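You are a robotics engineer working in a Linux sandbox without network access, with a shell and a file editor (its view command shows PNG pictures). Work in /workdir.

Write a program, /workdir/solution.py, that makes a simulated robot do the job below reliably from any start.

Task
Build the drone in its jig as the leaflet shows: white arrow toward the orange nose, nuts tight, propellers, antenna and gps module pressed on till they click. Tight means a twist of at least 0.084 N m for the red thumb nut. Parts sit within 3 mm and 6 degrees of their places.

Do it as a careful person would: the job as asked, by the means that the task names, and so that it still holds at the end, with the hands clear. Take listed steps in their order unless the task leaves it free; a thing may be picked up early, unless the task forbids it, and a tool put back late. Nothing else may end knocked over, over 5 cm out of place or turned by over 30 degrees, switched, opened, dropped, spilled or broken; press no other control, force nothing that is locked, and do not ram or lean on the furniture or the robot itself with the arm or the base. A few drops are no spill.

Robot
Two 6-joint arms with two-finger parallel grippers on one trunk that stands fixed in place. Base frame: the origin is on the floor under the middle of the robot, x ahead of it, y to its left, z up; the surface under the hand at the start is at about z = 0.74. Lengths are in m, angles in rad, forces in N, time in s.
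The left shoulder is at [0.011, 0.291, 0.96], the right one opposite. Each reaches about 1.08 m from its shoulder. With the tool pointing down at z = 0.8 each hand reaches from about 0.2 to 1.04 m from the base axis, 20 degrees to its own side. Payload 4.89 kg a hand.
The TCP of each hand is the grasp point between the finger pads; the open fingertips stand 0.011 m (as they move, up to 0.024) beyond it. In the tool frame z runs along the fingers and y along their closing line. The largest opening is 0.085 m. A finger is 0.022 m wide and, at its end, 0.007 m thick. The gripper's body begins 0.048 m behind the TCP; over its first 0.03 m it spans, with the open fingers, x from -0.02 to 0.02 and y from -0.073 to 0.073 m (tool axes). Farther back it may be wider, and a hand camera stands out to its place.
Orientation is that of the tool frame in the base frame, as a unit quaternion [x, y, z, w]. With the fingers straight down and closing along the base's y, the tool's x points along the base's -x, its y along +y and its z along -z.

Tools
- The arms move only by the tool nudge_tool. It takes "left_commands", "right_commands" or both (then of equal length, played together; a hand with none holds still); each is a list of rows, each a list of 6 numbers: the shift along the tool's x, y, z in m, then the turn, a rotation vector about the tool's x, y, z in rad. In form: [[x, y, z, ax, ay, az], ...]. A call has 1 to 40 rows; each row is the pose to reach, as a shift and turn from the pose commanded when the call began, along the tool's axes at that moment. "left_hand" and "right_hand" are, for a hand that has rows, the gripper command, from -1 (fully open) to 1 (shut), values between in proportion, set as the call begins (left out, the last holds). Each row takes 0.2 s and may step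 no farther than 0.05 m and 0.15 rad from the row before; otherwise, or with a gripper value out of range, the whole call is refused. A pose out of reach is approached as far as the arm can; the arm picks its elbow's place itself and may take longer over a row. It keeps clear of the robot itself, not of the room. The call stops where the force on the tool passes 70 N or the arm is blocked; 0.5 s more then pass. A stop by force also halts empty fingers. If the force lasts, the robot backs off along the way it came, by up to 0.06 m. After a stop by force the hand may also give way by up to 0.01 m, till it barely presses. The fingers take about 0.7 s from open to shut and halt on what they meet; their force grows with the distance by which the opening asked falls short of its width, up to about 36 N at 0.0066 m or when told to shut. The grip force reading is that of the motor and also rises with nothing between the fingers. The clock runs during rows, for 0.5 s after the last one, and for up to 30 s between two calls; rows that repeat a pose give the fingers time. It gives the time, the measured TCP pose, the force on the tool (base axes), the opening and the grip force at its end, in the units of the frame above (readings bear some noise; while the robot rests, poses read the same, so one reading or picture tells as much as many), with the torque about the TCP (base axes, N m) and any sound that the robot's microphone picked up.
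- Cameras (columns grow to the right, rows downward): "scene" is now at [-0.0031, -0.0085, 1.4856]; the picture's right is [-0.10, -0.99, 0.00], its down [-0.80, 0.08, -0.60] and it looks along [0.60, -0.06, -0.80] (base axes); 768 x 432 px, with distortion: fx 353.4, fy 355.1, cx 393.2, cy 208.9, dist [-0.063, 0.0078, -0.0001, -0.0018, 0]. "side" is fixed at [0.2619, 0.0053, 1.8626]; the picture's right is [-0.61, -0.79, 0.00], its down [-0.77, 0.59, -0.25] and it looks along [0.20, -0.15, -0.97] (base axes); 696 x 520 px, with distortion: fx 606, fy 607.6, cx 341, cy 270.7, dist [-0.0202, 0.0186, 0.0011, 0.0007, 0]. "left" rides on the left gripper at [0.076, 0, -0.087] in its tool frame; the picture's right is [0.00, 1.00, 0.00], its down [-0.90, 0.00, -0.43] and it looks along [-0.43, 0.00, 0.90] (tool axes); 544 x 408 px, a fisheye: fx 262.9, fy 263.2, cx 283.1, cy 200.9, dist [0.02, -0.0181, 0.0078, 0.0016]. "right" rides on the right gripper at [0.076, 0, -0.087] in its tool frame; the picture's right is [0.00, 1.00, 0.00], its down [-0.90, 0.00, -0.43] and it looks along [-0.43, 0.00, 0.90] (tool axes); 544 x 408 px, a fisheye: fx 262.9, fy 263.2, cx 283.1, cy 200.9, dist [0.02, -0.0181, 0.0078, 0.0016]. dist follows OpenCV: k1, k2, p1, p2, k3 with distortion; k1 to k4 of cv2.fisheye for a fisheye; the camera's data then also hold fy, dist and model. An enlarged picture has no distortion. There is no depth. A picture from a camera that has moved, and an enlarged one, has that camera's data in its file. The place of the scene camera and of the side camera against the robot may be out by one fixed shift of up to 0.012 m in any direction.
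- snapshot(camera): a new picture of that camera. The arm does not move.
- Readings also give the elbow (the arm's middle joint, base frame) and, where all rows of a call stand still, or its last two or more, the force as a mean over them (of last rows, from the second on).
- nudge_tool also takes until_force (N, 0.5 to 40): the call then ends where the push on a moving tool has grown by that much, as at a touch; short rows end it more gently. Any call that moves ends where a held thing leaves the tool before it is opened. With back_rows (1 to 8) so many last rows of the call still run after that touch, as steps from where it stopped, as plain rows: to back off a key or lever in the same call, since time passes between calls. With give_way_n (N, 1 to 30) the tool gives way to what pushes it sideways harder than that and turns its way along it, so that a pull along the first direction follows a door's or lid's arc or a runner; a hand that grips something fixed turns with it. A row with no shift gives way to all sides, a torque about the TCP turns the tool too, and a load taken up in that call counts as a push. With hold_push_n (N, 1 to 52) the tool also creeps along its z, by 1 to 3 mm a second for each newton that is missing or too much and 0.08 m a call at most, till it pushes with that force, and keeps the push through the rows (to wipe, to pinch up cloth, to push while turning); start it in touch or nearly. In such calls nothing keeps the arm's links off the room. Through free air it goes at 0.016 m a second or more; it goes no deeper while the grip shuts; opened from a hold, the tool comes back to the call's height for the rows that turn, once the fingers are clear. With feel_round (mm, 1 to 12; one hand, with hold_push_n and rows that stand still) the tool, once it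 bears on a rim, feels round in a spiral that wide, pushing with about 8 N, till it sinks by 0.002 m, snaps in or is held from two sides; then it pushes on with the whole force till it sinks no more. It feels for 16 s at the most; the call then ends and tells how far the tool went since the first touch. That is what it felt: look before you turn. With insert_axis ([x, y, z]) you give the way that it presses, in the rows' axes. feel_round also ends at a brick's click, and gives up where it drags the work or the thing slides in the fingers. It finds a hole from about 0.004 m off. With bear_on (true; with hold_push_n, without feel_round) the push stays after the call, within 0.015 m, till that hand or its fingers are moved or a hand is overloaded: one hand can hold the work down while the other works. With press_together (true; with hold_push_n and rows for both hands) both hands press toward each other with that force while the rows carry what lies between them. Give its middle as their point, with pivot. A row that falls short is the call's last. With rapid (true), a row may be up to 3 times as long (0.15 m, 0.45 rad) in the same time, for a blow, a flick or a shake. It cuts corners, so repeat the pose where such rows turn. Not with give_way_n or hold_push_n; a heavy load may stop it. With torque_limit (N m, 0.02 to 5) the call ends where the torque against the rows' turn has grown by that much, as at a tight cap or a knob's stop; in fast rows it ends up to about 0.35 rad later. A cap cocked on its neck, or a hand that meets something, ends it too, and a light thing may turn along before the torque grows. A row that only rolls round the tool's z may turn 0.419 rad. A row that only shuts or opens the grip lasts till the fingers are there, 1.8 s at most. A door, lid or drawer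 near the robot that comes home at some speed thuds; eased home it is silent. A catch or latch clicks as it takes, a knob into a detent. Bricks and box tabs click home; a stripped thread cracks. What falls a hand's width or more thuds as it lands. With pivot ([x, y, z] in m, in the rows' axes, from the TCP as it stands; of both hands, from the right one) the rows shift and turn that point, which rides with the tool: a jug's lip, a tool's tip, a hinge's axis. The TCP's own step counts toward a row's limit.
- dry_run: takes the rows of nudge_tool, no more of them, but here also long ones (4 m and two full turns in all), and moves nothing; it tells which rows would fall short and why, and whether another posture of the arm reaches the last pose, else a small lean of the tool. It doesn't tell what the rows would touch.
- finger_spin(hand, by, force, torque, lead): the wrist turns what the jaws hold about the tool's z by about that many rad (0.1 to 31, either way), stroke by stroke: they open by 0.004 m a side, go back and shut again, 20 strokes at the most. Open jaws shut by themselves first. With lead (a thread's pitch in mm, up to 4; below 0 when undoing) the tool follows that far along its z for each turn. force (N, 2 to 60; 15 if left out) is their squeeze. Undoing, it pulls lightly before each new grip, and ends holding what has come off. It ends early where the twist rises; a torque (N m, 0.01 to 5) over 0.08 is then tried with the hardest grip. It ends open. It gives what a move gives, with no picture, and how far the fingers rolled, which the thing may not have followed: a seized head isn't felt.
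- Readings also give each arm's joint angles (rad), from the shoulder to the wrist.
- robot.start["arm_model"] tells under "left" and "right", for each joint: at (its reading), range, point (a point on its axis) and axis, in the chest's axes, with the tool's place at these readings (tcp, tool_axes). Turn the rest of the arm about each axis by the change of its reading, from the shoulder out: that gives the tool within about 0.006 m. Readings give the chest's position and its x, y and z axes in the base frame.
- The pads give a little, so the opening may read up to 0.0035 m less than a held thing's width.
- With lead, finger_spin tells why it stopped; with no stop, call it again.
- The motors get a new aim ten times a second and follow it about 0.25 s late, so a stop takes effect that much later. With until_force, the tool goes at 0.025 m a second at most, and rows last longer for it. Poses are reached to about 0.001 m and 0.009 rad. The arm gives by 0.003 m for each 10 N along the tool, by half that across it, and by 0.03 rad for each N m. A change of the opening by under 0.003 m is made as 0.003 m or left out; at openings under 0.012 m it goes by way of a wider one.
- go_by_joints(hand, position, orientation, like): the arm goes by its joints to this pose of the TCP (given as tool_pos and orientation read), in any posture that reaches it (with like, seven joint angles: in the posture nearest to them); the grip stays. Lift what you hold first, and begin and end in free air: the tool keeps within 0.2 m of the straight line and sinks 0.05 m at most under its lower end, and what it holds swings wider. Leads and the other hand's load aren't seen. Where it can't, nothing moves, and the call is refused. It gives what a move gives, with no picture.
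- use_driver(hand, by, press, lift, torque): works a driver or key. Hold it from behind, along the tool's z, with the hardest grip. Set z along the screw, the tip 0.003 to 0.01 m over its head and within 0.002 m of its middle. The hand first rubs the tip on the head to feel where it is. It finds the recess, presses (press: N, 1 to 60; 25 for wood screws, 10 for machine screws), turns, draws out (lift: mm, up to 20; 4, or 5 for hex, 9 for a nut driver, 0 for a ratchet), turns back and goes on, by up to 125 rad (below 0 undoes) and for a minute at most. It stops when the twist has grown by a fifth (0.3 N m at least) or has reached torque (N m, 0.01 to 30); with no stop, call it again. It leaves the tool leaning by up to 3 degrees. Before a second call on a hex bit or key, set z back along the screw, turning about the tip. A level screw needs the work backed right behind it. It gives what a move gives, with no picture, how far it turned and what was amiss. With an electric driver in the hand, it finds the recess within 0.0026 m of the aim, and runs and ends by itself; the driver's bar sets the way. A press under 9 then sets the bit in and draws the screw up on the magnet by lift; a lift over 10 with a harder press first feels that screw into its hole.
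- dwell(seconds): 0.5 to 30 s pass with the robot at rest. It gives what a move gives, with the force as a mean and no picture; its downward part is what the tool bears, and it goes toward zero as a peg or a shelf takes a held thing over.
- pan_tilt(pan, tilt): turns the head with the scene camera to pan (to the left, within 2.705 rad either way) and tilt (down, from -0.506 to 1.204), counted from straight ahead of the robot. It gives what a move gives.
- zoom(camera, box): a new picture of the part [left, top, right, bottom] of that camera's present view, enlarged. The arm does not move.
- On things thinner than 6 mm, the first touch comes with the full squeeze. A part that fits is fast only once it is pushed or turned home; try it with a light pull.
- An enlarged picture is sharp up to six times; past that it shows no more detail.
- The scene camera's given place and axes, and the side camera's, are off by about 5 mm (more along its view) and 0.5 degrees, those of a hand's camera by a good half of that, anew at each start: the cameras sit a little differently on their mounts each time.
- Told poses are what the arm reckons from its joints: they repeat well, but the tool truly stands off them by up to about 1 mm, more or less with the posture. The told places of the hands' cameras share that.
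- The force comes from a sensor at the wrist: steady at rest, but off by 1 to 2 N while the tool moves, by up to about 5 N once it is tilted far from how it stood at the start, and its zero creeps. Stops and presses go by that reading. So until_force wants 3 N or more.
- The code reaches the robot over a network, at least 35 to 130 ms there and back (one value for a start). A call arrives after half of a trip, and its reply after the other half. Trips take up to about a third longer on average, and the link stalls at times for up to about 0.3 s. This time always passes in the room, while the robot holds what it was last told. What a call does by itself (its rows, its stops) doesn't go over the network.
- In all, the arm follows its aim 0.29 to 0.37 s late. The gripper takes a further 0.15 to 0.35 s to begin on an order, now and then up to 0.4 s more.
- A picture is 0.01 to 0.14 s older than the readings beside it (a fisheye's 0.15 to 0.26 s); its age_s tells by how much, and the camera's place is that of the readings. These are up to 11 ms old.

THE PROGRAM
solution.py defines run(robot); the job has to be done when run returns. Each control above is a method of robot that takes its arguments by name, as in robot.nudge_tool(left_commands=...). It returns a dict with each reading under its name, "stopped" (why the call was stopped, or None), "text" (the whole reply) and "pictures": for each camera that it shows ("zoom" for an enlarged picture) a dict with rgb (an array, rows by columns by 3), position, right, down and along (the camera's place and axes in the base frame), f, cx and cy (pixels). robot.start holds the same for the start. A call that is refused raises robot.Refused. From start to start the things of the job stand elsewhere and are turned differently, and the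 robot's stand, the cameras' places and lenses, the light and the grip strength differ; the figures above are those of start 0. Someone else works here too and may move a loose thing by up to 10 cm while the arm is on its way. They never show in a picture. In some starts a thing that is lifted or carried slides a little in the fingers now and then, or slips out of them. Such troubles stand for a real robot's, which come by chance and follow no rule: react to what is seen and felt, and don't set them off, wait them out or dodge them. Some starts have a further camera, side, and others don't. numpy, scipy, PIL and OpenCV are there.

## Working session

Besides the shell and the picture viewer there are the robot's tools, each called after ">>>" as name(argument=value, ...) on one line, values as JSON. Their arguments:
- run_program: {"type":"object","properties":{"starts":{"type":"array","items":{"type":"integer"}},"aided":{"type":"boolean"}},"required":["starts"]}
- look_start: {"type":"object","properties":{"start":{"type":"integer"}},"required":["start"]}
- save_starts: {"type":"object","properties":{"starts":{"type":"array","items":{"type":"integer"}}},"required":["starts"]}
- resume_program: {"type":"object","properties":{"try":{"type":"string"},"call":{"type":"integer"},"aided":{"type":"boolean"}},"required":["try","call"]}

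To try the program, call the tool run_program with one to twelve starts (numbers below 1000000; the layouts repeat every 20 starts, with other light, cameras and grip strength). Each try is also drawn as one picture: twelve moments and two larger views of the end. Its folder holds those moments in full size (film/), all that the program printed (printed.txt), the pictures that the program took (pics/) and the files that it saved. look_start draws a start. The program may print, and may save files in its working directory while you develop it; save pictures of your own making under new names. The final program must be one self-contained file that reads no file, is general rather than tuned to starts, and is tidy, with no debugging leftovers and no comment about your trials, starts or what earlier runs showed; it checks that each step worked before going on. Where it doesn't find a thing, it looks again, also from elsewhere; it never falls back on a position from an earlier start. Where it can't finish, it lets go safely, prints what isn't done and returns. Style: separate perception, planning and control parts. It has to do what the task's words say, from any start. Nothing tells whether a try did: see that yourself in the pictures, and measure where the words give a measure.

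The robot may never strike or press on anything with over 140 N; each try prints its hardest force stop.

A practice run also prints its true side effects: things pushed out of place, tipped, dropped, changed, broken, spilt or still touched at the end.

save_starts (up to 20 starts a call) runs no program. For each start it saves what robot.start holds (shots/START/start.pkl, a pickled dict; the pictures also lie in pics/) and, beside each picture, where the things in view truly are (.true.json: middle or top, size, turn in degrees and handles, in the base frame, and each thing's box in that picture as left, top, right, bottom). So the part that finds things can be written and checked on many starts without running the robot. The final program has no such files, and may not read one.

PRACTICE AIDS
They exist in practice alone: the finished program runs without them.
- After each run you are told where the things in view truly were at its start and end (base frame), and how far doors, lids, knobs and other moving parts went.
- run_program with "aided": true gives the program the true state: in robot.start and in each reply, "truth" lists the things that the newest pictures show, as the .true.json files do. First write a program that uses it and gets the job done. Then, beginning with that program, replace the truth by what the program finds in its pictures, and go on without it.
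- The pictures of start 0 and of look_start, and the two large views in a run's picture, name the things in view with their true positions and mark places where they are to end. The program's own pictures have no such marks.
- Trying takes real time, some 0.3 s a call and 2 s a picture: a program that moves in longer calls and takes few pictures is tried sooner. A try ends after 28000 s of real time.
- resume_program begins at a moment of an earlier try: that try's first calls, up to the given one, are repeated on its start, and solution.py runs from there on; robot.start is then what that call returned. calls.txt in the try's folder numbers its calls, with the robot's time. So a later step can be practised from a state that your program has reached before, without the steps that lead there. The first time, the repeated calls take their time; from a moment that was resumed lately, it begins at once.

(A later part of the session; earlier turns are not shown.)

```bash
cd /workdir && python3 dev/sm.py 016 && wc -l src/*.py
```

```text
016_start1 aaaa^-.15 C^.15 E cpu 13 real 561
016_start8 aaan_a^.55 _aCE cpu 12 real 654
016_start9 aa^.15 aaC^.15 E cpu 10 real 562
016_start19 aa <48:motor arm isn't where it was seen> aa <77:motor arm has moved> a <90:motor arm has moved> a <103:motor arm has moved> a[129:gap41.3]E cpu 37 real 569
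  123 src/a_geometry.py
  390 src/b_kit.py
  573 src/c_perception.py
  237 src/d_planning.py
  181 src/e_control.py
  370 src/f_job.py
  116 src/z_debug.py
 1990 total
```

```bash
cd /workdir && cat src/f_job.py
```

```text
# ======================================================================================
# The job
# ======================================================================================

SURE, CLEAR = 0.45, 0.6         # share of a part's edges that pictures must confirm, and that one alone must
SURVEY_BOXES = ([100, 15, 315, 250], [251, 15, 466, 250])
TIGHT = 0.14            # N m, safely above what the task asks for
THREAD_PITCH = 0.7
CLICK_PUSHES = (28, 36)
PATIENCE = 10           # mishaps in a row before the job is given up


class Job:
    def __init__(self, robot):
        self.rig = Rig(robot)
        self.hands = self.rig.hands
        self.bench = Bench(rectangle(400, 750, -450, 450))
        self.base = Place(FRAME, None, np.eye(4), 0)
        self.steps = leaflet(self.base)
        self.in_work = None     # the place to which a part was last brought

    @property
    def jig(self):
        return self.base.item.pose

    def nearest_hand(self, where):
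        return min(self.hands, key=lambda hand: apart(hand.arm.shoulder, where))

    # Getting to know the bench.

    def look_out(self, hand, back, outward=0.0, opening=None):
        """Take a hand high over its half of the mat."""
        x, y = self.bench.mat.mean(axis=0)
        below = np.array([x - back, y + hand.side * (250 + outward), MAT_Z])
        hand.hover(self.bench, tool_down(below + (0, 0, 340 - outward / 3), np.pi) @ pitch(-0.12), below, opening)

    def park(self, hand):
        if not hand.parked:
            self.look_out(hand, 80, outward=130)
            hand.parked = True

    def make_room(self, hand):
        for other in self.hands:
            if other is not hand:
                self.park(other)

    def survey(self, back):
        """Pictures of the whole mat, two by each hand."""
        views = {}
        for hand in sorted(self.hands, key=lambda hand: hand.pose[2, 3]):
            self.make_room(hand)
            self.look_out(hand, back, opening=MAX_OPENING)
            views[hand] = [hand.zoom(box) for box in SURVEY_BOXES]
        return views

    def look_at(self, hand, item, side, margin, offset=(35, 0, 110), opening=None):
        """A picture of an item from above."""
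        middle = apply(item.pose, item.shape.middle)
        hand.hover(self.bench, viewpoint(middle, side, offset), middle, opening)
        return hand.look([item], margin)

    def calibrate(self, hand):
        """Measure the base plate from four sides, and with it how the hand's camera sits."""
        self.make_room(hand)
        views, frame, middle = [], self.base.item, apply(self.jig, (0, 0, 25))
        for side, tilt, offset in ((-1.6, 0, (40, 40, 90)), (0, 0.4, (20, 0, 100)),
                                   (0, -0.35, (0, 0, 100)), (1.6, 0, (40, -40, 90))):
            hand.hover(self.bench, tool_down(middle, np.pi + side) @ pitch(-tilt) @ shift(*-np.array(offset)), middle)
            views.append(hand.look([frame], 18))
        fit = calibrate(views, self.jig)
        if fit.support < 0.5:
            raise Mishap("the base plate isn't seen clearly")
        hand.mount = views[0].mount
        if not frame.mounted:
            frame.pose, frame.mounted = shift(*fit.pose[:2, 3], MAT_Z) @ spin(heading(fit.pose)), True
        hand.bias = hand.bias + (self.jig - fit.pose)[:3, 3]

    def begin(self, setbacks):
        """Find the mat, the jig and the parts."""
        self.bench = Bench(find_mat([hand.lens for hand in self.hands], self.bench.mat))
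        self.bench.clutter[:] = False
        seen = self.survey(look_back(setbacks))
        views = sum(seen.values(), [])
        self.bench = Bench(find_mat(views, self.bench.mat))
        self.bench.items = find_items(views, FRAME, 1, [], self.bench.doubt)
        self.bench.note_clutter(views)
        if not self.bench.items:
            raise Mishap("the jig isn't seen")
        self.base.item = self.bench.items[0]
        for hand in list(seen)[::-1]:
            self.calibrate(hand)
            for view in seen[hand]:
                view.mount = hand.mount
        self.bench.take_stock(views)

    # Taking a part.

    def plan(self, shape, items, places):
        """The best way to bring one of the items to one of the places, or aside."""
        plan = choose(self.bench, self.hands, items, places)
        if items and not plan:
            self.inspect(self.nearest_hand(items[0].pose), items[0], np.pi)
            plan = choose(self.bench, self.hands, items, places)
        if not plan:
            self.bench.misses += items
            raise Mishap(f"no {shape.name} is {'within reach' if items else 'seen'}")
        return plan

    def inspect(self, hand, item, side):
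        """Look closely at a loose item, if need be from two places, and note how it lies and what is around it."""
        self.make_room(hand)
        covers = self.bench.covers(item, item.pose)
        views = [self.look_at(hand, item, side, 45)]
        fit = locate(views, item.shape, item.pose, 10, covers)
        if fit.support < CLEAR:
            views.append(self.look_at(hand, item, side, 45, offset=(0, -45 * hand.side, 110)))
            known = [other for other in self.bench.items if other is not item]
            fit = best_fit([locate(views, item.shape, fit.pose, 10, covers),
                            search(views, item.shape, item.key, known, covers)])
        if fit.support < SURE:
            self.bench.misses.append(item)
            raise Mishap(f"the {item.shape.name} isn't where it was seen")
        item.pose = fit.pose
        self.bench.note_clutter(views)
        return views

    def take(self, plan):
        """Grip the item where it lies; returns the plan as it stands after a close look."""
        item, shape, looking = plan.item, plan.item.shape, plan.hand
        views = self.inspect(looking, item, looking.facing(plan.grasp))
        plan = self.plan(shape, [item], [plan.place] if plan.place else [])
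        hand, width = plan.hand, plan.grip.width
        self.make_room(hand)
        over = min(tip_length(width) - apply(plan.held, shape.corners)[:, 2].min() + 14, 55)
        hand.travel(self.bench, plan.grasp @ shift(z=-over), width + 2 * FINGER_GAP)
        fit = locate([*views, hand.look([item], 10)], shape, item.pose, 8, self.bench.covers(item, item.pose))
        if fit.support < SURE:
            raise Mishap(f"the {shape.name} has moved")
        item.pose = fit.pose
        self.bench.failed_grips.append(plan.grasp @ shift(z=tip_length(width)))
        hand.follow([plan.grasp @ shift(z=10 - over)])
        hand.advance((plan.grasp - hand.pose)[:3, 3], 6, pace=5)
        if (inverse(plan.grasp) @ hand.pose)[2, 3] < -max(2.5, plan.grip.lift - plan.lift + 1):
            raise Mishap(f"the fingers met something on their way to the {shape.name}")
        hand.set_fingers(0)
        if abs(hand.opening - width + 0.5) > 3:
            hand.set_fingers(width + 2 * FINGER_GAP)
            raise Mishap(f"the fingers missed the {shape.name}")
        self.bench.failed_grips.pop()
        hand.item, hand.held = item, plan.held
        hand.held[[0, 2], 3] = (inverse(hand.pose) @ item.pose)[[0, 2], 3]
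        return plan

    def put_aside(self, hand):
        """Set what the hand holds down, upright, on a free spot of the mat."""
        item = hand.item
        item.pose = hand.pose @ hand.held
        spot = free_spot(self.bench, self.hands, hand, self.jig)
        hand.follow([shift(z=22) @ hand.pose], within=np.inf)
        hand.travel(self.bench, shift(z=16) @ spot @ inverse(hand.held))
        hand.advance(np.array([0, 0, -24.0]), 3, pace=1.5)
        item.pose, item.moves = spot, item.moves + 1
        hand.let_go(30)

    # Mounting a part.

    def look_at_carrier(self, plan):
        """Measure the part that is to carry the held one, while it isn't hidden yet."""
        hand, carrier = plan.hand, plan.place.carrier.item
        above = plan.seat @ shift(z=plan.place.depth + 19) @ inverse(hand.held)
        hand.hover(self.bench, shift(*turned((-45, 0), heading(above))) @ above, plan.seat[:3, 3])
        plan.item.pose = hand.pose @ hand.held
        view = hand.look([carrier], 8)
        fit = fit_edges([view], carrier.shape, carrier.pose, (1, 0.4, 0.02, 0.03), 2.0,
                        self.bench.covers(carrier, carrier.pose))
        if fit.support < SURE:
            raise Mishap(f"the {carrier.shape.name} isn't seen in its place")
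        carrier.pose = fit.pose
        return view

    def line_up(self, plan, views):
        """Hold the part straight over its seat, as a picture of both shows it; returns the seat."""
        hand, item, carrier = plan.hand, plan.item, plan.place.carrier.item
        others = [other for other in self.bench.items if other.mounted and other is not carrier]
        landmark = joined(carrier, others) if carrier.shape is FRAME else carrier.shape
        above = shift(z=plan.place.depth + 4)
        hand.travel(self.bench, plan.seat @ above @ inverse(hand.held))
        for _ in range(4):
            item.pose = hand.pose @ hand.held
            view = hand.look([item, carrier], 6)
            fit = locate_held(view, item.shape, item.pose)
            if fit.support < SURE:
                raise Mishap(f"the {item.shape.name} isn't seen in the fingers")
            item.pose, hand.held = fit.pose, inverse(hand.pose) @ fit.pose
            fit = fit_edges([*views, view], landmark, carrier.pose, (0.4, 0.2, 0.002, 0.004), 0.8,
                            self.bench.covers(carrier, carrier.pose))
            seat = fit.pose @ plan.place.seat @ plan.turn if fit.support > SURE and fit.seen > 50 else plan.seat
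            error = untwist(inverse(seat @ above) @ item.pose)
            if np.abs(error[:2]).max() > 0.5 or np.abs(error[3:]).max() > 0.008:
                hand.follow([seat @ above @ inverse(hand.held)])
            if np.abs(error[:3]).max() < 1.5 and np.abs(error[3:]).max() < 0.02:
                return seat
        raise Mishap(f"the {item.shape.name} can't be lined up")

    def lower(self, plan, seat, feel):
        """Lower the part onto its bolts, shaft or socket; tells whether it got as far as it should."""
        hand, place, down = plan.hand, plan.place, -seat[:3, 2]
        left_over = 2.0 if place.fastening == "rest" else min(4.8, place.depth / 2)
        if hand.gap(seat) > place.depth:
            hand.advance(down * 8.5, 4, pace=1.2)
        if hand.gap(seat) > max(place.depth - 3, left_over):
            if not feel:
                return False
            hand.feel_round(down)
        if hand.gap(seat) > 5:
            hand.advance(down * (hand.gap(seat) - 3), 8)
        hand.advance(down * (hand.gap(seat) + 2.5), 4, pace=1.2)
        if hand.gap(seat) > left_over and feel:
            hand.feel_round(down)
        return hand.gap(seat) < left_over

    def bring(self, plan):
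        """Carry the held part to its place and lower it; returns its seat."""
        hand = plan.hand
        hand.follow([shift(z=22) @ hand.pose])
        views = [] if plan.place.carrier is self.base else [self.look_at_carrier(plan)]
        self.in_work = plan.place
        for attempt in range(4):
            seat = self.line_up(plan, views)
            if self.lower(plan, seat, feel=attempt > 0):
                return seat
            hand.follow([shift(*seat[:3, 2] * (plan.place.depth + 5 - hand.gap(seat))) @ hand.pose])
        raise Mishap(f"the {plan.item.shape.name} doesn't go on")

    def screw_down(self, hand, seat):
        """Run the nut down with a light grip, then tighten it."""
        hand.roll(hand.roll_room[0], hold_push_n=3)
        for _ in range(6):
            hand.roll(hand.roll_room[1], opening=21)
            hand.roll(hand.roll_room[0], THREAD_PITCH, opening=11)
            if hand.opening < 11.7:
                break
        hand.roll(hand.roll_room[1] / 2, opening=21)
        self.tighten(hand, seat)

    def tighten(self, hand, seat):
        for _ in range(5):
            turned, tight = hand.spin(12, TIGHT, THREAD_PITCH)
            if tight and turned < 0.5:
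                return
        raise Mishap("the thumb nut doesn't get tight")

    def press_home(self, hand, seat):
        for push in CLICK_PUSHES:
            if "snap" in hand.advance(-seat[:3, 2] * (hand.gap(seat) + push), push, pace=1.5)["text"]:
                return
        if hand.gap(seat) > 0.5:
            raise Mishap(f"the {hand.item.shape.name} doesn't click home")

    def mount(self, plan):
        """Bring the held part to its place, fasten it and check that it sits."""
        hand, item, place = plan.hand, plan.item, plan.place
        seat = on_its_way_in(item, place)
        if seat is None:
            seat = self.bring(plan)
        elif not self.lower(plan, seat, feel=True):
            raise Mishap(f"the {item.shape.name} is stuck")
        try:
            if place.fastening == "screw":
                self.screw_down(hand, seat)
            elif place.fastening == "click":
                self.press_home(hand, seat)
        finally:
            item.pose = seat
            hand.let_go(place.depth + 15)
        fit = fit_edges([hand.look([item], 10)], item.shape, seat, (0.5, 1, 0.02, 0.01), 2.0,
                        self.bench.covers(item, seat))
        error = untwist(inverse(seat) @ fit.pose)
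        if fit.support < SURE or np.abs(error[:3]).max() > 2.5 or np.abs(error[3:]).max() > 0.08:
            raise Mishap(f"the {item.shape.name} doesn't sit in its place")
        item.pose, item.mounted, place.item = fit.pose, True, item

    def fill_one(self, places):
        """Mount one part of a step; if need be, first put it aside, or what lies where it is to go."""
        shapes = dict.fromkeys(place.shape for place in places)
        for _ in range(PATIENCE):
            shape = next((shape for shape in shapes if self.bench.loose(shape)), places[0].shape)
            plan = self.plan(shape, self.bench.loose(shape), [place for place in places if place.shape is shape])
            blockers = [item for item in in_the_way(self.bench, plan.place) if item is not plan.item] if plan.place else []
            plan = self.take(self.plan(blockers[0].shape, blockers[:1], []) if blockers else plan)
            if plan.place:
                return self.mount(plan)
            self.put_aside(plan.hand)
        raise Mishap(f"there is no way to mount the {shape.name}")

    # Going on after a mishap.

    def free_hands(self):
        """Put down what the hands still hold, and take them up from the work."""
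        for hand in self.hands:
            if hand.item and hand.opening > 3:
                self.put_aside(hand)
            elif hand.pose[2, 3] < MAT_Z + 150:
                hand.item = None
                hand.follow([hand.pose @ shift(z=-35)], within=np.inf)

    def left_in_place(self):
        """The part, if any, that got onto the place last worked at without being finished."""
        place, self.in_work = self.in_work, None
        if place is None or place.item:
            return []
        seat = seat_of(place)
        hand = self.nearest_hand(seat)
        self.make_room(hand)
        views = [self.look_at(hand, Item(place.shape, seat), np.pi, 20, offset, MAX_OPENING)
                 for offset in ((35, 0, 110), (0, 0, 85))]
        covers = [(item.pose, item.shape.solids) for item in self.bench.items if item.mounted]
        fit = locate(views, place.shape, seat @ shift(z=3), 12, covers)
        if fit.support < 0.6:
            return []
        self.in_work = place
        return [Item(place.shape, fit.pose)]

    def recover(self, setbacks):
        self.free_hands()
        if self.base.item and self.base.item.mounted:
            known = self.left_in_place()
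            self.bench.take_stock(sum(self.survey(look_back(setbacks)).values(), []), known)

    def persist(self, action):
        """Carry out an action; after a mishap, see how things stand and try again."""
        for setbacks in range(PATIENCE):
            try:
                if setbacks:
                    self.recover(setbacks)
                return action(setbacks)
            except Mishap as mishap:
                print(f"Trying again: {mishap}.")
        raise Mishap("too many mishaps in a row")

    def do(self, places):
        while empty := [place for place in places if place.item is None]:
            self.persist(lambda _: self.fill_one(empty))

    def withdraw(self):
        self.free_hands()
        for hand in sorted(self.hands, key=lambda hand: hand.pose[2, 3]):
            self.park(hand)

    def run(self):
        try:
            self.persist(self.begin)
            for places in self.steps:
                self.do(places)
            print("The drone is built.")
        except Mishap as mishap:
            missing = Counter(place.shape.name for places in self.steps for place in places if place.item is None)
            print(f"Giving up: {mishap}. Not mounted: {', '.join(f'{n} {name}' for name, n in missing.items())}.")
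        for _ in range(3):
            try:
                return self.withdraw()
            except Mishap as mishap:
                print(f"The hands aren't clear yet: {mishap}.")


def run(robot):
    cv2.setNumThreads(1)
    Job(robot).run()
```

```bash
cd /workdir && cat src/a_geometry.py src/b_kit.py
```

```text
"""Builds the four-inch drone in its jig, step by step as the leaflet shows.

Lengths are in mm and poses are 4 x 4 matrices; only the Hand and the cameras convert to the
robot's units.  The parts of the program: geometry, the kit's shapes, perception, planning,
control, and the assembly steps that tie them together.
"""
import itertools
from collections import Counter
from copy import copy
from dataclasses import dataclass, replace
from functools import cached_property, lru_cache

import cv2
import numpy as np
from scipy.optimize import least_squares
from scipy.spatial.distance import cdist
from scipy.spatial.transform import Rotation


# ======================================================================================
# Geometry
# ======================================================================================

def pose(position=(0, 0, 0), turn=(0, 0, 0)):
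    """The pose with this position and this rotation vector."""
    matrix = np.eye(4)
    matrix[:3, :3] = cv2.Rodrigues(np.asarray(turn, float))[0]
    matrix[:3, 3] = position
    return matrix


def shift(x=0.0, y=0.0, z=0.0):
    return pose((x, y, z))


def spin(angle):
    return pose(turn=(0, 0, angle))


def pitch(angle):
    return pose(turn=(0, angle, 0))


def twist(vector):
    return pose(vector[:3], vector[3:6])


def untwist(matrix):
    return np.r_[matrix[:3, 3], Rotation.from_matrix(matrix[:3, :3]).as_rotvec()]


def inverse(matrix):
    result = np.eye(4)
    result[:3, :3] = matrix[:3, :3].T
    result[:3, 3] = -matrix[:3, :3].T @ matrix[:3, 3]
    return result


def apply(matrix, points):
    return np.asarray(points, float) @ matrix[:3, :3].T + matrix[:3, 3]


def heading(matrix):
    """Direction of a pose's x axis, seen from above."""
    return float(np.arctan2(matrix[1, 0], matrix[0, 0]))


def lean(matrix):
    """Angle between a pose's z axis and the vertical."""
    return float(np.arccos(np.clip(abs(matrix[2, 2]), 0, 1)))


def angle_between(a, b):
    return float(np.arccos(np.clip((np.sum(a[:3, :3] * b[:3, :3]) - 1) / 2, -1, 1)))


def wrap(angle, period=2 * np.pi):
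    return (angle + period / 2) % period - period / 2


def apart(a, b):
    """Distance of two poses or points, seen from above."""
    a, b = (np.asarray(v)[:2, 3] if np.ndim(v) == 2 else np.asarray(v)[:2] for v in (a, b))
    return float(np.hypot(*(a - b)))


def circle(x, y, radius, count=16, phase=0.0):
    angles = phase + np.arange(count) * 2 * np.pi / count
    return np.c_[x + radius * np.cos(angles), y + radius * np.sin(angles)]


def rectangle(x0, x1, y0, y1):
    return np.array([[x0, y0], [x1, y0], [x1, y1], [x0, y1]], float)


def turned(points, angle):
    c, s = np.cos(angle), np.sin(angle)
    return np.asarray(points, float) @ np.array([[c, s], [-s, c]])


def at_height(points, z):
    points = np.atleast_2d(np.asarray(points, float))
    return np.c_[points, np.full(len(points), float(z))]


def inside(outline, points):
    """Which points of the plane lie inside a polygon."""
    a, b = outline, np.roll(outline, -1, axis=0)
    x, y = points[:, :1], points[:, 1:2]
    spans = (a[:, 1] > y) != (b[:, 1] > y)
    slope = (b[:, 0] - a[:, 0]) / np.where(a[:, 1] == b[:, 1], 1, b[:, 1] - a[:, 1])
    return (spans & (x < a[:, 0] + (y - a[:, 1]) * slope)).sum(axis=1) % 2 == 1


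def crosses(outline, starts, ends):
    """Which segments of the plane touch a polygon."""
    a, edge = outline, np.roll(outline, -1, axis=0) - outline
    way, gap = (ends - starts)[:, None], a - starts[:, None]
    det = way[..., 0] * edge[:, 1] - way[..., 1] * edge[:, 0]
    det = np.where(np.abs(det) < 1e-9, 1e-9, det)
    s = (gap[..., 0] * edge[:, 1] - gap[..., 1] * edge[:, 0]) / det
    t = (gap[..., 0] * way[..., 1] - gap[..., 1] * way[..., 0]) / det
    return ((s >= 0) & (s <= 1) & (t >= 0) & (t <= 1)).any(axis=1) | inside(outline, starts)


# ======================================================================================
# The kit: shapes of the parts and their places as the leaflet shows them
# ======================================================================================

TABLE_Z = 740.0
MAT_Z = 750.0
BOLT, PIN = 31.82, 15.18            # half the spacing of the outer bolts and the inner pins
BOLT_TOP, PIN_TOP = 55.4, 41.5      # over the mat
CORNERS = [(1, 1), (-1, 1), (-1, -1), (1, -1)]
MOTOR_X = 62.45                     # from an arm's outer hole to its motor
SOCKET_X = 18.9                     # from the tail mount's sleeves to its antenna socket
QUARTERS = [k * np.pi / 2 for k in range(4)]
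ALL_ROUND = [k * np.pi / 12 for k in range(24)]
MAX_OPENING = 85.0
LEANS = (0.0, 0.15, -0.15, 0.3, -0.3)       # of the hand, to reach far or to pass something
STEEP = (0.55, -1.0)                        # to set up a part that lies on its side


@dataclass
class Solid:
    """A convex upright prism."""
    outline: np.ndarray
    bottom: float
    top: float
    colour: str

    @cached_property
    def corners(self):
        return np.vstack([at_height(self.outline, self.bottom), at_height(self.outline, self.top)])


def tip_length(opening):
    """How far the fingertips stand beyond the TCP."""
    return float(np.interp(opening, [0, 17, 30, 42, 64, 85], [24.1, 24.2, 23.6, 22.2, 17.9, 10.8]))


def gripper_solids(opening):
    """The fingers and the gripper's body, in tool axes."""
    tip, y = tip_length(opening), opening / 2
    solids = [Solid(rectangle(-22, 22, -opening / 2 - 35, opening / 2 + 35), -95, -48, None)]
    for s in (-1, 1):
        solids += [Solid(rectangle(-11.3, 11.3, y, y + 8) * [1, s], tip - 20, tip, None),
                   Solid(rectangle(-11.3, 11.3, y, y + 13) * [1, s], tip - 38, tip - 20, None),
                   Solid(rectangle(-15, 15, y + 0.5, y + 22) * [1, s], tip - 52, tip - 38, None),
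                   Solid(rectangle(-20, 20, min(y + 0.5, 7 + y / 2), y + 40) * [1, s], -50, tip - 48, None)]
    return solids


def tool_down(position, side):
    """Fingers straight down at position, with the camera standing toward side."""
    return shift(*position) @ spin(side) @ pose(turn=(np.pi, 0, 0))


@dataclass
class Grip:
    """A way to take a part."""
    tool: np.ndarray    # in the part's axes
    width: float
    lean: float         # of the hand against the part's axis, toward its camera
    cost: float
    lift: float         # how much higher the fingers may stay if something is in the way


def grips(tips, width, sides, leans=LEANS + STEEP, cost=0.0, lift=2.0, rise=0.0):
    """Grips with the middle between the fingertips at tips; leaning fingers rise to spare their corners."""
    return [Grip(shift(*tips) @ tool_down((0, 0, rise * abs(np.sin(angle))), side) @ pitch(-angle)
                 @ shift(z=-tip_length(width)), width, angle, cost + 9 * abs(angle), lift + 4 * abs(angle))
            for side in sides for angle in leans]


class Shape:
    """A part's solids (for colour and cover) and its sharp edges (for measuring)."""

    def __init__(self, name, key, count=1, symmetry=1, rest=0.0, topples=False):
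        self.name, self.count, self.symmetry = name, count, symmetry
        self.tilts = (0.4, 0.8, 1.2, 1.6)[:4 if topples else 2]     # with which it may lie after a fall
        self.rest = rest                                            # usual height over the mat
        self.key_colour, self.key_point, self.key_radius = key      # its most telling patch
        self.solids, self.grips = [], []
        self.leans = [0.0]                                          # usual pitches at rest
        self.mounting_lean = 0.3                                    # the most with which the hand can mount it
        self.points, self.tangents, self.rods = np.zeros((0, 3)), np.zeros((0, 3)), np.zeros((0, 7))

    def solid(self, outline, bottom, top, colour):
        self.solids.append(Solid(np.asarray(outline, float), bottom, top, colour))

    def edge(self, points, tangents):
        self.points = np.vstack([self.points, points])
        self.tangents = np.vstack([self.tangents, tangents])

    def ring(self, x, y, z, radius):
        around = circle(0, 0, 1, int(np.clip(5 * radius, 12, 36)))
        self.edge(at_height([x, y] + radius * around, z), at_height(turned(around, np.pi / 2), 0))

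    def path(self, corners, z, closed=False):
        corners = at_height(corners, z)
        for a, b in zip(corners, np.roll(corners, -1, axis=0) if closed else corners[1:]):
            length = np.linalg.norm(b - a)
            count = max(2, int(length / 2.5))
            share = (np.arange(count)[:, None] + 0.5) / count
            self.edge(a + share * (b - a), np.tile((b - a) / length, (count, 1)))

    def rod(self, start, end, radius):
        """The two sides of a cylinder, wherever it is seen from."""
        way = np.subtract(end, start)
        length = np.linalg.norm(way)
        self.rods = np.vstack([self.rods, [np.r_[point, way / length, s * radius] for s in (-1, 1)
                                           for point in np.linspace(start, end, max(3, int(length / 2)))]])

    def post(self, x, y, bottom, top, radius):
        self.rod((x, y, bottom), (x, y, top), radius)

    def edges(self, eye):
        """Edge points and their directions as seen from eye (in the part's axes)."""
        middles, axes, radius = self.rods[:, :3], self.rods[:, 3:6], self.rods[:, 6:]
        across = np.cross(axes, eye - middles)
        distance = np.linalg.norm(across, axis=1, keepdims=True) + 1e-9
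        sine, across = np.minimum(np.abs(radius) / distance, 1), across / distance
        sides = middles + radius * np.sqrt(1 - sine ** 2) * across + np.abs(radius) * sine * np.cross(across, axes)
        return np.vstack([self.points, sides]), np.vstack([self.tangents, axes])

    @cached_property
    def corners(self):
        return np.vstack([solid.corners for solid in self.solids])

    @cached_property
    def middle(self):
        return (self.corners.min(axis=0) + self.corners.max(axis=0)) / 2

    @cached_property
    def stubby(self):
        """Whether its edges lie too close together to show a slight tilt."""
        return np.ptp(np.vstack([self.points, self.rods[:, :3]]), axis=0).max() < 20


def add_star(shape, bottom, top, colour):
    """The outline that the three plates share: a square with four diagonal tabs."""
    half, tab, reach, bevel = 22.85, 8.0, 53.4, 5.2
    end = np.array([(reach - bevel, -tab), (reach, bevel - tab), (reach, tab - bevel), (reach - bevel, tab)])
    notch = half - tab * np.sqrt(2)
    quarter = np.vstack([[half, notch], turned(end, np.pi / 4), [notch, half]])
    shape.path(np.vstack([turned(quarter, a) for a in QUARTERS]), top, closed=True)
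    shape.solid(rectangle(-half, half, -half, half), bottom, top, colour)
    for angle in (np.pi / 4, -np.pi / 4):
        shape.solid(turned(np.vstack([end, -end]), angle), bottom, top, colour)


def make_frame():
    shape = Shape("base plate", ("orange", (33, 0, 13), 10))
    add_star(shape, 10, 13, "grey")
    nose = [(22.85, -11), (33.8, -11), (46.7, 0), (33.8, 11), (22.85, 11)]
    shape.solid(nose, 10, 13, "orange")
    shape.path(nose, 13)
    for sx, sy in CORNERS:
        shape.solid(circle(sx * BOLT, sy * BOLT, 1.9, 8), 13, BOLT_TOP - 1, None)
        shape.solid(circle(sx * PIN, sy * PIN, 1.5, 8), 13, PIN_TOP - 1, None)
        shape.post(sx * BOLT, sy * BOLT, 20, BOLT_TOP - 12, 1.87)
        shape.post(sx * BOLT, sy * BOLT, BOLT_TOP - 9, BOLT_TOP - 2, 1.98)
        shape.post(sx * PIN, sy * PIN, 19, PIN_TOP - 3, 1.5)
    return shape


def make_arm():
    """Origin: the underside of the outer hole; x runs to the motor."""
    shape = Shape("motor arm", ("purple", (MOTOR_X, 0, 16), 11), count=4, rest=13, topples=True)
    side = np.array([(-34.9, 0), (-27.5, 6.92), (44.5, 6.92), (54.4, 12.9), (68.4, 12.9), (76.35, 5.94)])
    other = side[::-1] * [1, -1]
    clip = rectangle(12.7, 17.7, -3.5, 3.5)
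    shape.solid(circle(MOTOR_X, 0, 8.2), -13, 0, "grey")
    shape.solid(np.vstack([side[:3], other[3:5]]), 0, 5, "grey")
    shape.solid(np.vstack([side[2:], other[:4]]), 0, 5, "grey")
    shape.solid(clip, 5, 6.75, "white")
    shape.solid(circle(MOTOR_X, 0, 11.7), 8.3, 19, "purple")
    shape.solid(circle(MOTOR_X, 0, 2.5, 8), 19, 28.5, None)
    shape.path(np.vstack([side, other[:-1]]), 5, closed=True)
    shape.path(clip, 6.75, closed=True)
    shape.ring(0, 0, 5, 2.57)
    shape.ring(-23.52, 0, 5, 2.1)
    shape.post(MOTOR_X, 0, 9.5, 17.5, 11.7)
    shape.post(MOTOR_X, 0, 21.5, 26.5, 2.48)
    for z, radius in ((8.3, 11.7), (18.66, 11.7), (19.64, 9.44), (20.77, 5.48), (29, 1.59)):
        shape.ring(MOTOR_X, 0, z, radius)
    shape.leans = [0.0, -0.14, -0.3]
    for x, width, cost in ((31, 13.8, 0), (20, 13.8, 1), (8, 13.8, 2), (61.4, 25.8, 4), (-12, 13.8, 8)):
        for toward, extra in ((np.pi, 0), (0, 8)):
            shape.grips += grips((x, 0, -3), width, [toward], LEANS, cost + extra, lift=4)
    for s in (-1, 1):
        shape.grips += grips((MOTOR_X, -1.5 * s, 12.5), 23.4, [s * np.pi / 2], STEEP[:1], lift=0)
        shape.grips += grips((MOTOR_X, 4 * s, 16.3), 23.4, [s * np.pi / 2], STEEP[1:], lift=0)
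    return shape


def make_plate(name, key, colour):
    shape = Shape(name, key, symmetry=4, rest=9)
    add_star(shape, 0, 2.5, colour)
    for sx, sy in CORNERS:
        shape.ring(sx * BOLT, sy * BOLT, 2.5, 2.55)
    shape.grips = grips((0, 0, -3), 45.7, QUARTERS, lift=3.5)
    return shape


def make_clamp():
    shape = make_plate("clamp plate", ("silver", (0, 0, 2.5), 22), "silver")
    for sx, sy in CORNERS:
        shape.ring(sx * PIN, sy * PIN, 2.5, 2.03)
    return shape


def make_top():
    shape = make_plate("top plate", ("yellow", (0, 0, 7), 16), "grey")
    for angle in QUARTERS:
        shape.solid(turned(rectangle(12.7, 15.8, -15.8, 15.8), angle), 2.5, 6, "yellow")
    shape.path(rectangle(-15.8, 15.8, -15.8, 15.8), 7, closed=True)
    shape.path(rectangle(-12.72, 12.72, -12.72, 12.72), 6, closed=True)
    return shape


def add_grommets(shape):
    for sx, sy in CORNERS:
        shape.solid(circle(sx * PIN, sy * PIN, 3.36, 12), 5, 9, "white")
        shape.solid(circle(sx * PIN, sy * PIN, 1.9, 8), 8.9, 9, None)
        shape.ring(sx * PIN, sy * PIN, 9, 3.36)
        shape.ring(sx * PIN, sy * PIN, 9, 1.94)


def make_speed_controller():
    shape = Shape("speed controller", ("blue", (0, 0, 6), 20))
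    half = 20.85
    shape.solid(np.vstack([turned([(half, -18), (half, 18)], a) for a in QUARTERS]), 3.5, 5.1, "blue")
    shape.solid(rectangle(-10.5, 10.5, -20.5, 20.5), 5.1, 7.5, "blue")
    shape.solid(rectangle(-28.5, -21.5, -8, 8), 2.5, 7.5, "yellow")
    for angle in QUARTERS:
        shape.path(turned([(half, -17), (half, 17)], angle), 5.1)
    for y in range(-8, 9, 4):
        shape.path(rectangle(16.8, 20, y - 1.4, y + 1.4), 5.15, closed=True)
    add_grommets(shape)
    shape.grips = grips((0, 0, 1.2), 2 * half, (0, np.pi), lift=1)
    return shape


def make_flight_controller():
    shape = Shape("flight controller", ("green", (0, 0, 5), 18))
    half = 18.85
    arrow = [(-2, -2.55), (7.9, -2.55), (7.9, -7.05), (17.5, 0), (7.9, 7.05), (7.9, 2.55), (-2, 2.55)]
    chip, socket = rectangle(-15.9, -5.9, -5, 5), rectangle(-6, 6, 12.9, 18.8)
    shape.solid(rectangle(-half, half, -half, half), 3.3, 4.9, "green")
    shape.solid(arrow[2:5], 4.9, 5.1, "white")
    shape.solid(rectangle(-2, 7.9, -2.55, 2.55), 4.9, 5.1, "white")
    shape.solid(chip, 4.9, 6.1, "grey")
    shape.solid(socket, 4.9, 8, "white")
    shape.solid(rectangle(-4.2, 4.2, -18.8, -12.2), 4.9, 8, "silver")
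    for angle in QUARTERS:
        shape.path(turned([(half, -12), (half, 12)], angle), 4.9)
    for outline, z in ((arrow, 5.2), (chip, 6.1), (socket, 8)):
        shape.path(outline, z, closed=True)
    add_grommets(shape)
    shape.grips = grips((0, 0, 1.2), 2 * half, QUARTERS, lift=1)
    return shape


def make_bracket(name, colour, width):
    """Camera pod and tail mount: two sleeves, with the origin between them, carry a block on webs."""
    shape = Shape(name, (colour, (18, 0, 22), 12))
    for s in (-1, 1):
        shape.solid(np.array([(8, 11), (12, 12.5), (4.5, 29.5), (1.2, 27.5)]) * [1, s], 0, 20, colour)
        shape.solid(circle(0, s * BOLT, 5.16, 12), 0, 24, colour)
        shape.ring(0, s * BOLT, 24, 5.16)
        shape.ring(0, s * BOLT, 24, 2.45)
        shape.post(0, s * BOLT, 3, 22, 5.16)
    for side, cost in ((np.pi, 0), (0, 3)):
        for angle in LEANS + STEEP:
            shape.grips += grips((25 + 10 * min(abs(angle), 0.5), 0, 8), width, [side], [angle], cost, lift=4, rise=4)
    return shape


def make_pod():
    shape = make_bracket("camera pod", "orange", 25.8)
    shape.solid(rectangle(8.5, 28.3, -12.4, 12.4), 1.0, 23.3, "orange")
    shape.solid(rectangle(28.3, 31.3, -6.3, 6.3), 9, 20.5, None)
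    for z in (2.6, 21.85):
        for x in (10, 26.8):
            shape.rod((x, -9, z), (x, 9, z), 2)
        for y in (-10.87, 10.87):
            shape.rod((13, y, z), (25, y, z), 2)
    lens, around = shift(33.37, 0, 15.23) @ pitch(np.pi / 2 - 0.31), circle(0, 0, 1, 30)
    shape.edge(apply(lens, at_height(6.88 * around, 0)), at_height(turned(around, np.pi / 2), 0) @ lens[:3, :3].T)
    return shape


def make_tail():
    shape = make_bracket("tail mount", "teal", 23.8)
    shape.solid(rectangle(8, 27.82, -11.92, 11.92), 0, 21.9, "teal")
    shape.ring(SOCKET_X, 0, 21.9, 3.47)
    for x in (8, 27.82):
        shape.path([(x, -8), (x, 8)], 21.9)
    for y in (-11.92, 11.92):
        shape.path([(11, y), (25, y)], 21.9)
    return shape


def make_nut():
    shape = Shape("thumb nut", ("red", (0, 0, 8), 6.5), count=4, symmetry=0, topples=True)
    shape.solid(circle(0, 0, 4, 8), 0, 2.5, "red")
    shape.solid(circle(0, 0, 6.6), 2.5, 11, "red")
    shape.ring(0, 0, 11, 6.66)
    shape.ring(0, 0, 11, 2.3)
    shape.ring(0, 0, 2.5, 6.76)
    shape.post(0, 0, 4, 10, 6.88)
    shape.grips, shape.mounting_lean = grips((0, 0, 2.5), 13.2, ALL_ROUND, rise=3.5), 0.0
    return shape


def make_gps():
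    shape = Shape("gps module", ("white", (0, 0, 12), 13), symmetry=4)
    shape.solid(rectangle(-12.4, 12.4, -12.4, 12.4), 0, 13, None)
    shape.solid(rectangle(-12.4, 12.4, -12.4, 12.4), 13, 13.4, "white")
    shape.solid(rectangle(-9, 9, -9, 9), 13.9, 14, "tan")
    shape.path(rectangle(-9, 9, -9, 9), 14, closed=True)
    shape.path(rectangle(-12.4, 12.4, -12.4, 12.4), 13.4, closed=True)
    shape.ring(0, 0, 14.45, 1.12)
    shape.grips = grips((0, 0, 6.5), 25, QUARTERS, lift=1.5, rise=4)
    return shape


def make_antenna():
    shape = Shape("antenna", ("red", (0, 0, 59), 8), symmetry=0, topples=True)
    shape.solid(circle(0, 0, 3, 8), 0, 13, None)
    shape.solid(circle(0, 0, 2.48, 8), 13, 48, "grey")
    shape.solid(circle(0, 0, 7.9), 48, 66, "red")
    shape.solid(circle(0, 0, 6), 66, 68, "red")
    shape.post(0, 0, 17, 46, 2.48)
    shape.post(0, 0, 49, 65, 7.9)
    for z, radius in ((48, 7.9), (66, 7.9), (68, 6)):
        shape.ring(0, 0, z, radius)
    shape.grips, shape.mounting_lean = grips((0, 0, 49), 15.8, ALL_ROUND, rise=4), 1.0
    return shape


def make_propeller(colour):
    shape = Shape(f"{colour} propeller", (colour, (0, 0, 9), 28), count=2, symmetry=3)
    side = np.array([(7, 2.5), (17, 5.6), (27, 6.2), (40, 4.6), (51, 0.8)])
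    for k in range(3):
        shape.solid(turned(np.vstack([side, side[::-1] * [1, -1]]), k * 2 * np.pi / 3), 3.8, 5.2, colour)
    shape.solid(circle(0, 0, 7.46), 0, 15.2, colour)
    shape.solid(circle(0, 0, 3.44, 12), 16.4, 16.5, None)
    shape.post(0, 0, 8, 14.5, 7.46)
    for z, radius in ((16.5, 3.44), (15.2, 7.46), (10.8, 7.46)):
        shape.ring(0, 0, z, radius)
    shape.grips, shape.mounting_lean = grips((0, 0, 8.5), 14.9, ALL_ROUND, lift=1, rise=8), 0.15
    return shape


FRAME, ARM, CLAMP, TOP = make_frame(), make_arm(), make_clamp(), make_top()
SPEED, FLIGHT, POD, TAIL = make_speed_controller(), make_flight_controller(), make_pod(), make_tail()
NUT, GPS, ANTENNA = make_nut(), make_gps(), make_antenna()
PINK, YELLOW = make_propeller("pink"), make_propeller("yellow")
PARTS = [ARM, TOP, CLAMP, SPEED, FLIGHT, POD, TAIL, ANTENNA, NUT, GPS, PINK, YELLOW]


@dataclass(eq=False)
class Place:
    """Where a part goes: its seat in the axes of the part that carries it."""
    shape: Shape
    carrier: "Place"
    seat: np.ndarray
    depth: float                # how far above its seat the part meets its bolt, shaft or socket
    fastening: str = "rest"     # rest, screw or click
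    item: "Item" = None


def leaflet(base):
    """The leaflet's steps after the first; the places of one step may be filled in any order."""
    def on_bolts(shape, z, x=0.0, y=0.0, angle=0.0, top=BOLT_TOP, fastening="rest"):
        return Place(shape, base, shift(x, y, z) @ spin(angle), top - z, fastening)

    arms = [on_bolts(ARM, 13, sx * BOLT, sy * BOLT, np.arctan2(sy, sx)) for sx, sy in CORNERS]
    tail, top = on_bolts(TAIL, 20.5, -BOLT, angle=np.pi), on_bolts(TOP, 44.5)
    return [arms,
            [on_bolts(CLAMP, 18)],
            [on_bolts(SPEED, 20.5, top=PIN_TOP)],
            [on_bolts(FLIGHT, 29.5, top=PIN_TOP)],
            [on_bolts(POD, 20.5, BOLT), tail],
            [top],
            [on_bolts(NUT, 47, sx * BOLT, sy * BOLT, fastening="screw") for sx, sy in CORNERS],
            [Place(GPS, top, shift(z=2.5), 4.5, "click")],
            [Place(ANTENNA, tail, shift(SOCKET_X, 0, 7.5), 14.4, "click")],
            [Place(shape, arm, shift(MOTOR_X, 0, 20.8), 8.2, "click")
             for shape, arm in zip([PINK, YELLOW, PINK, YELLOW], arms)]]
```

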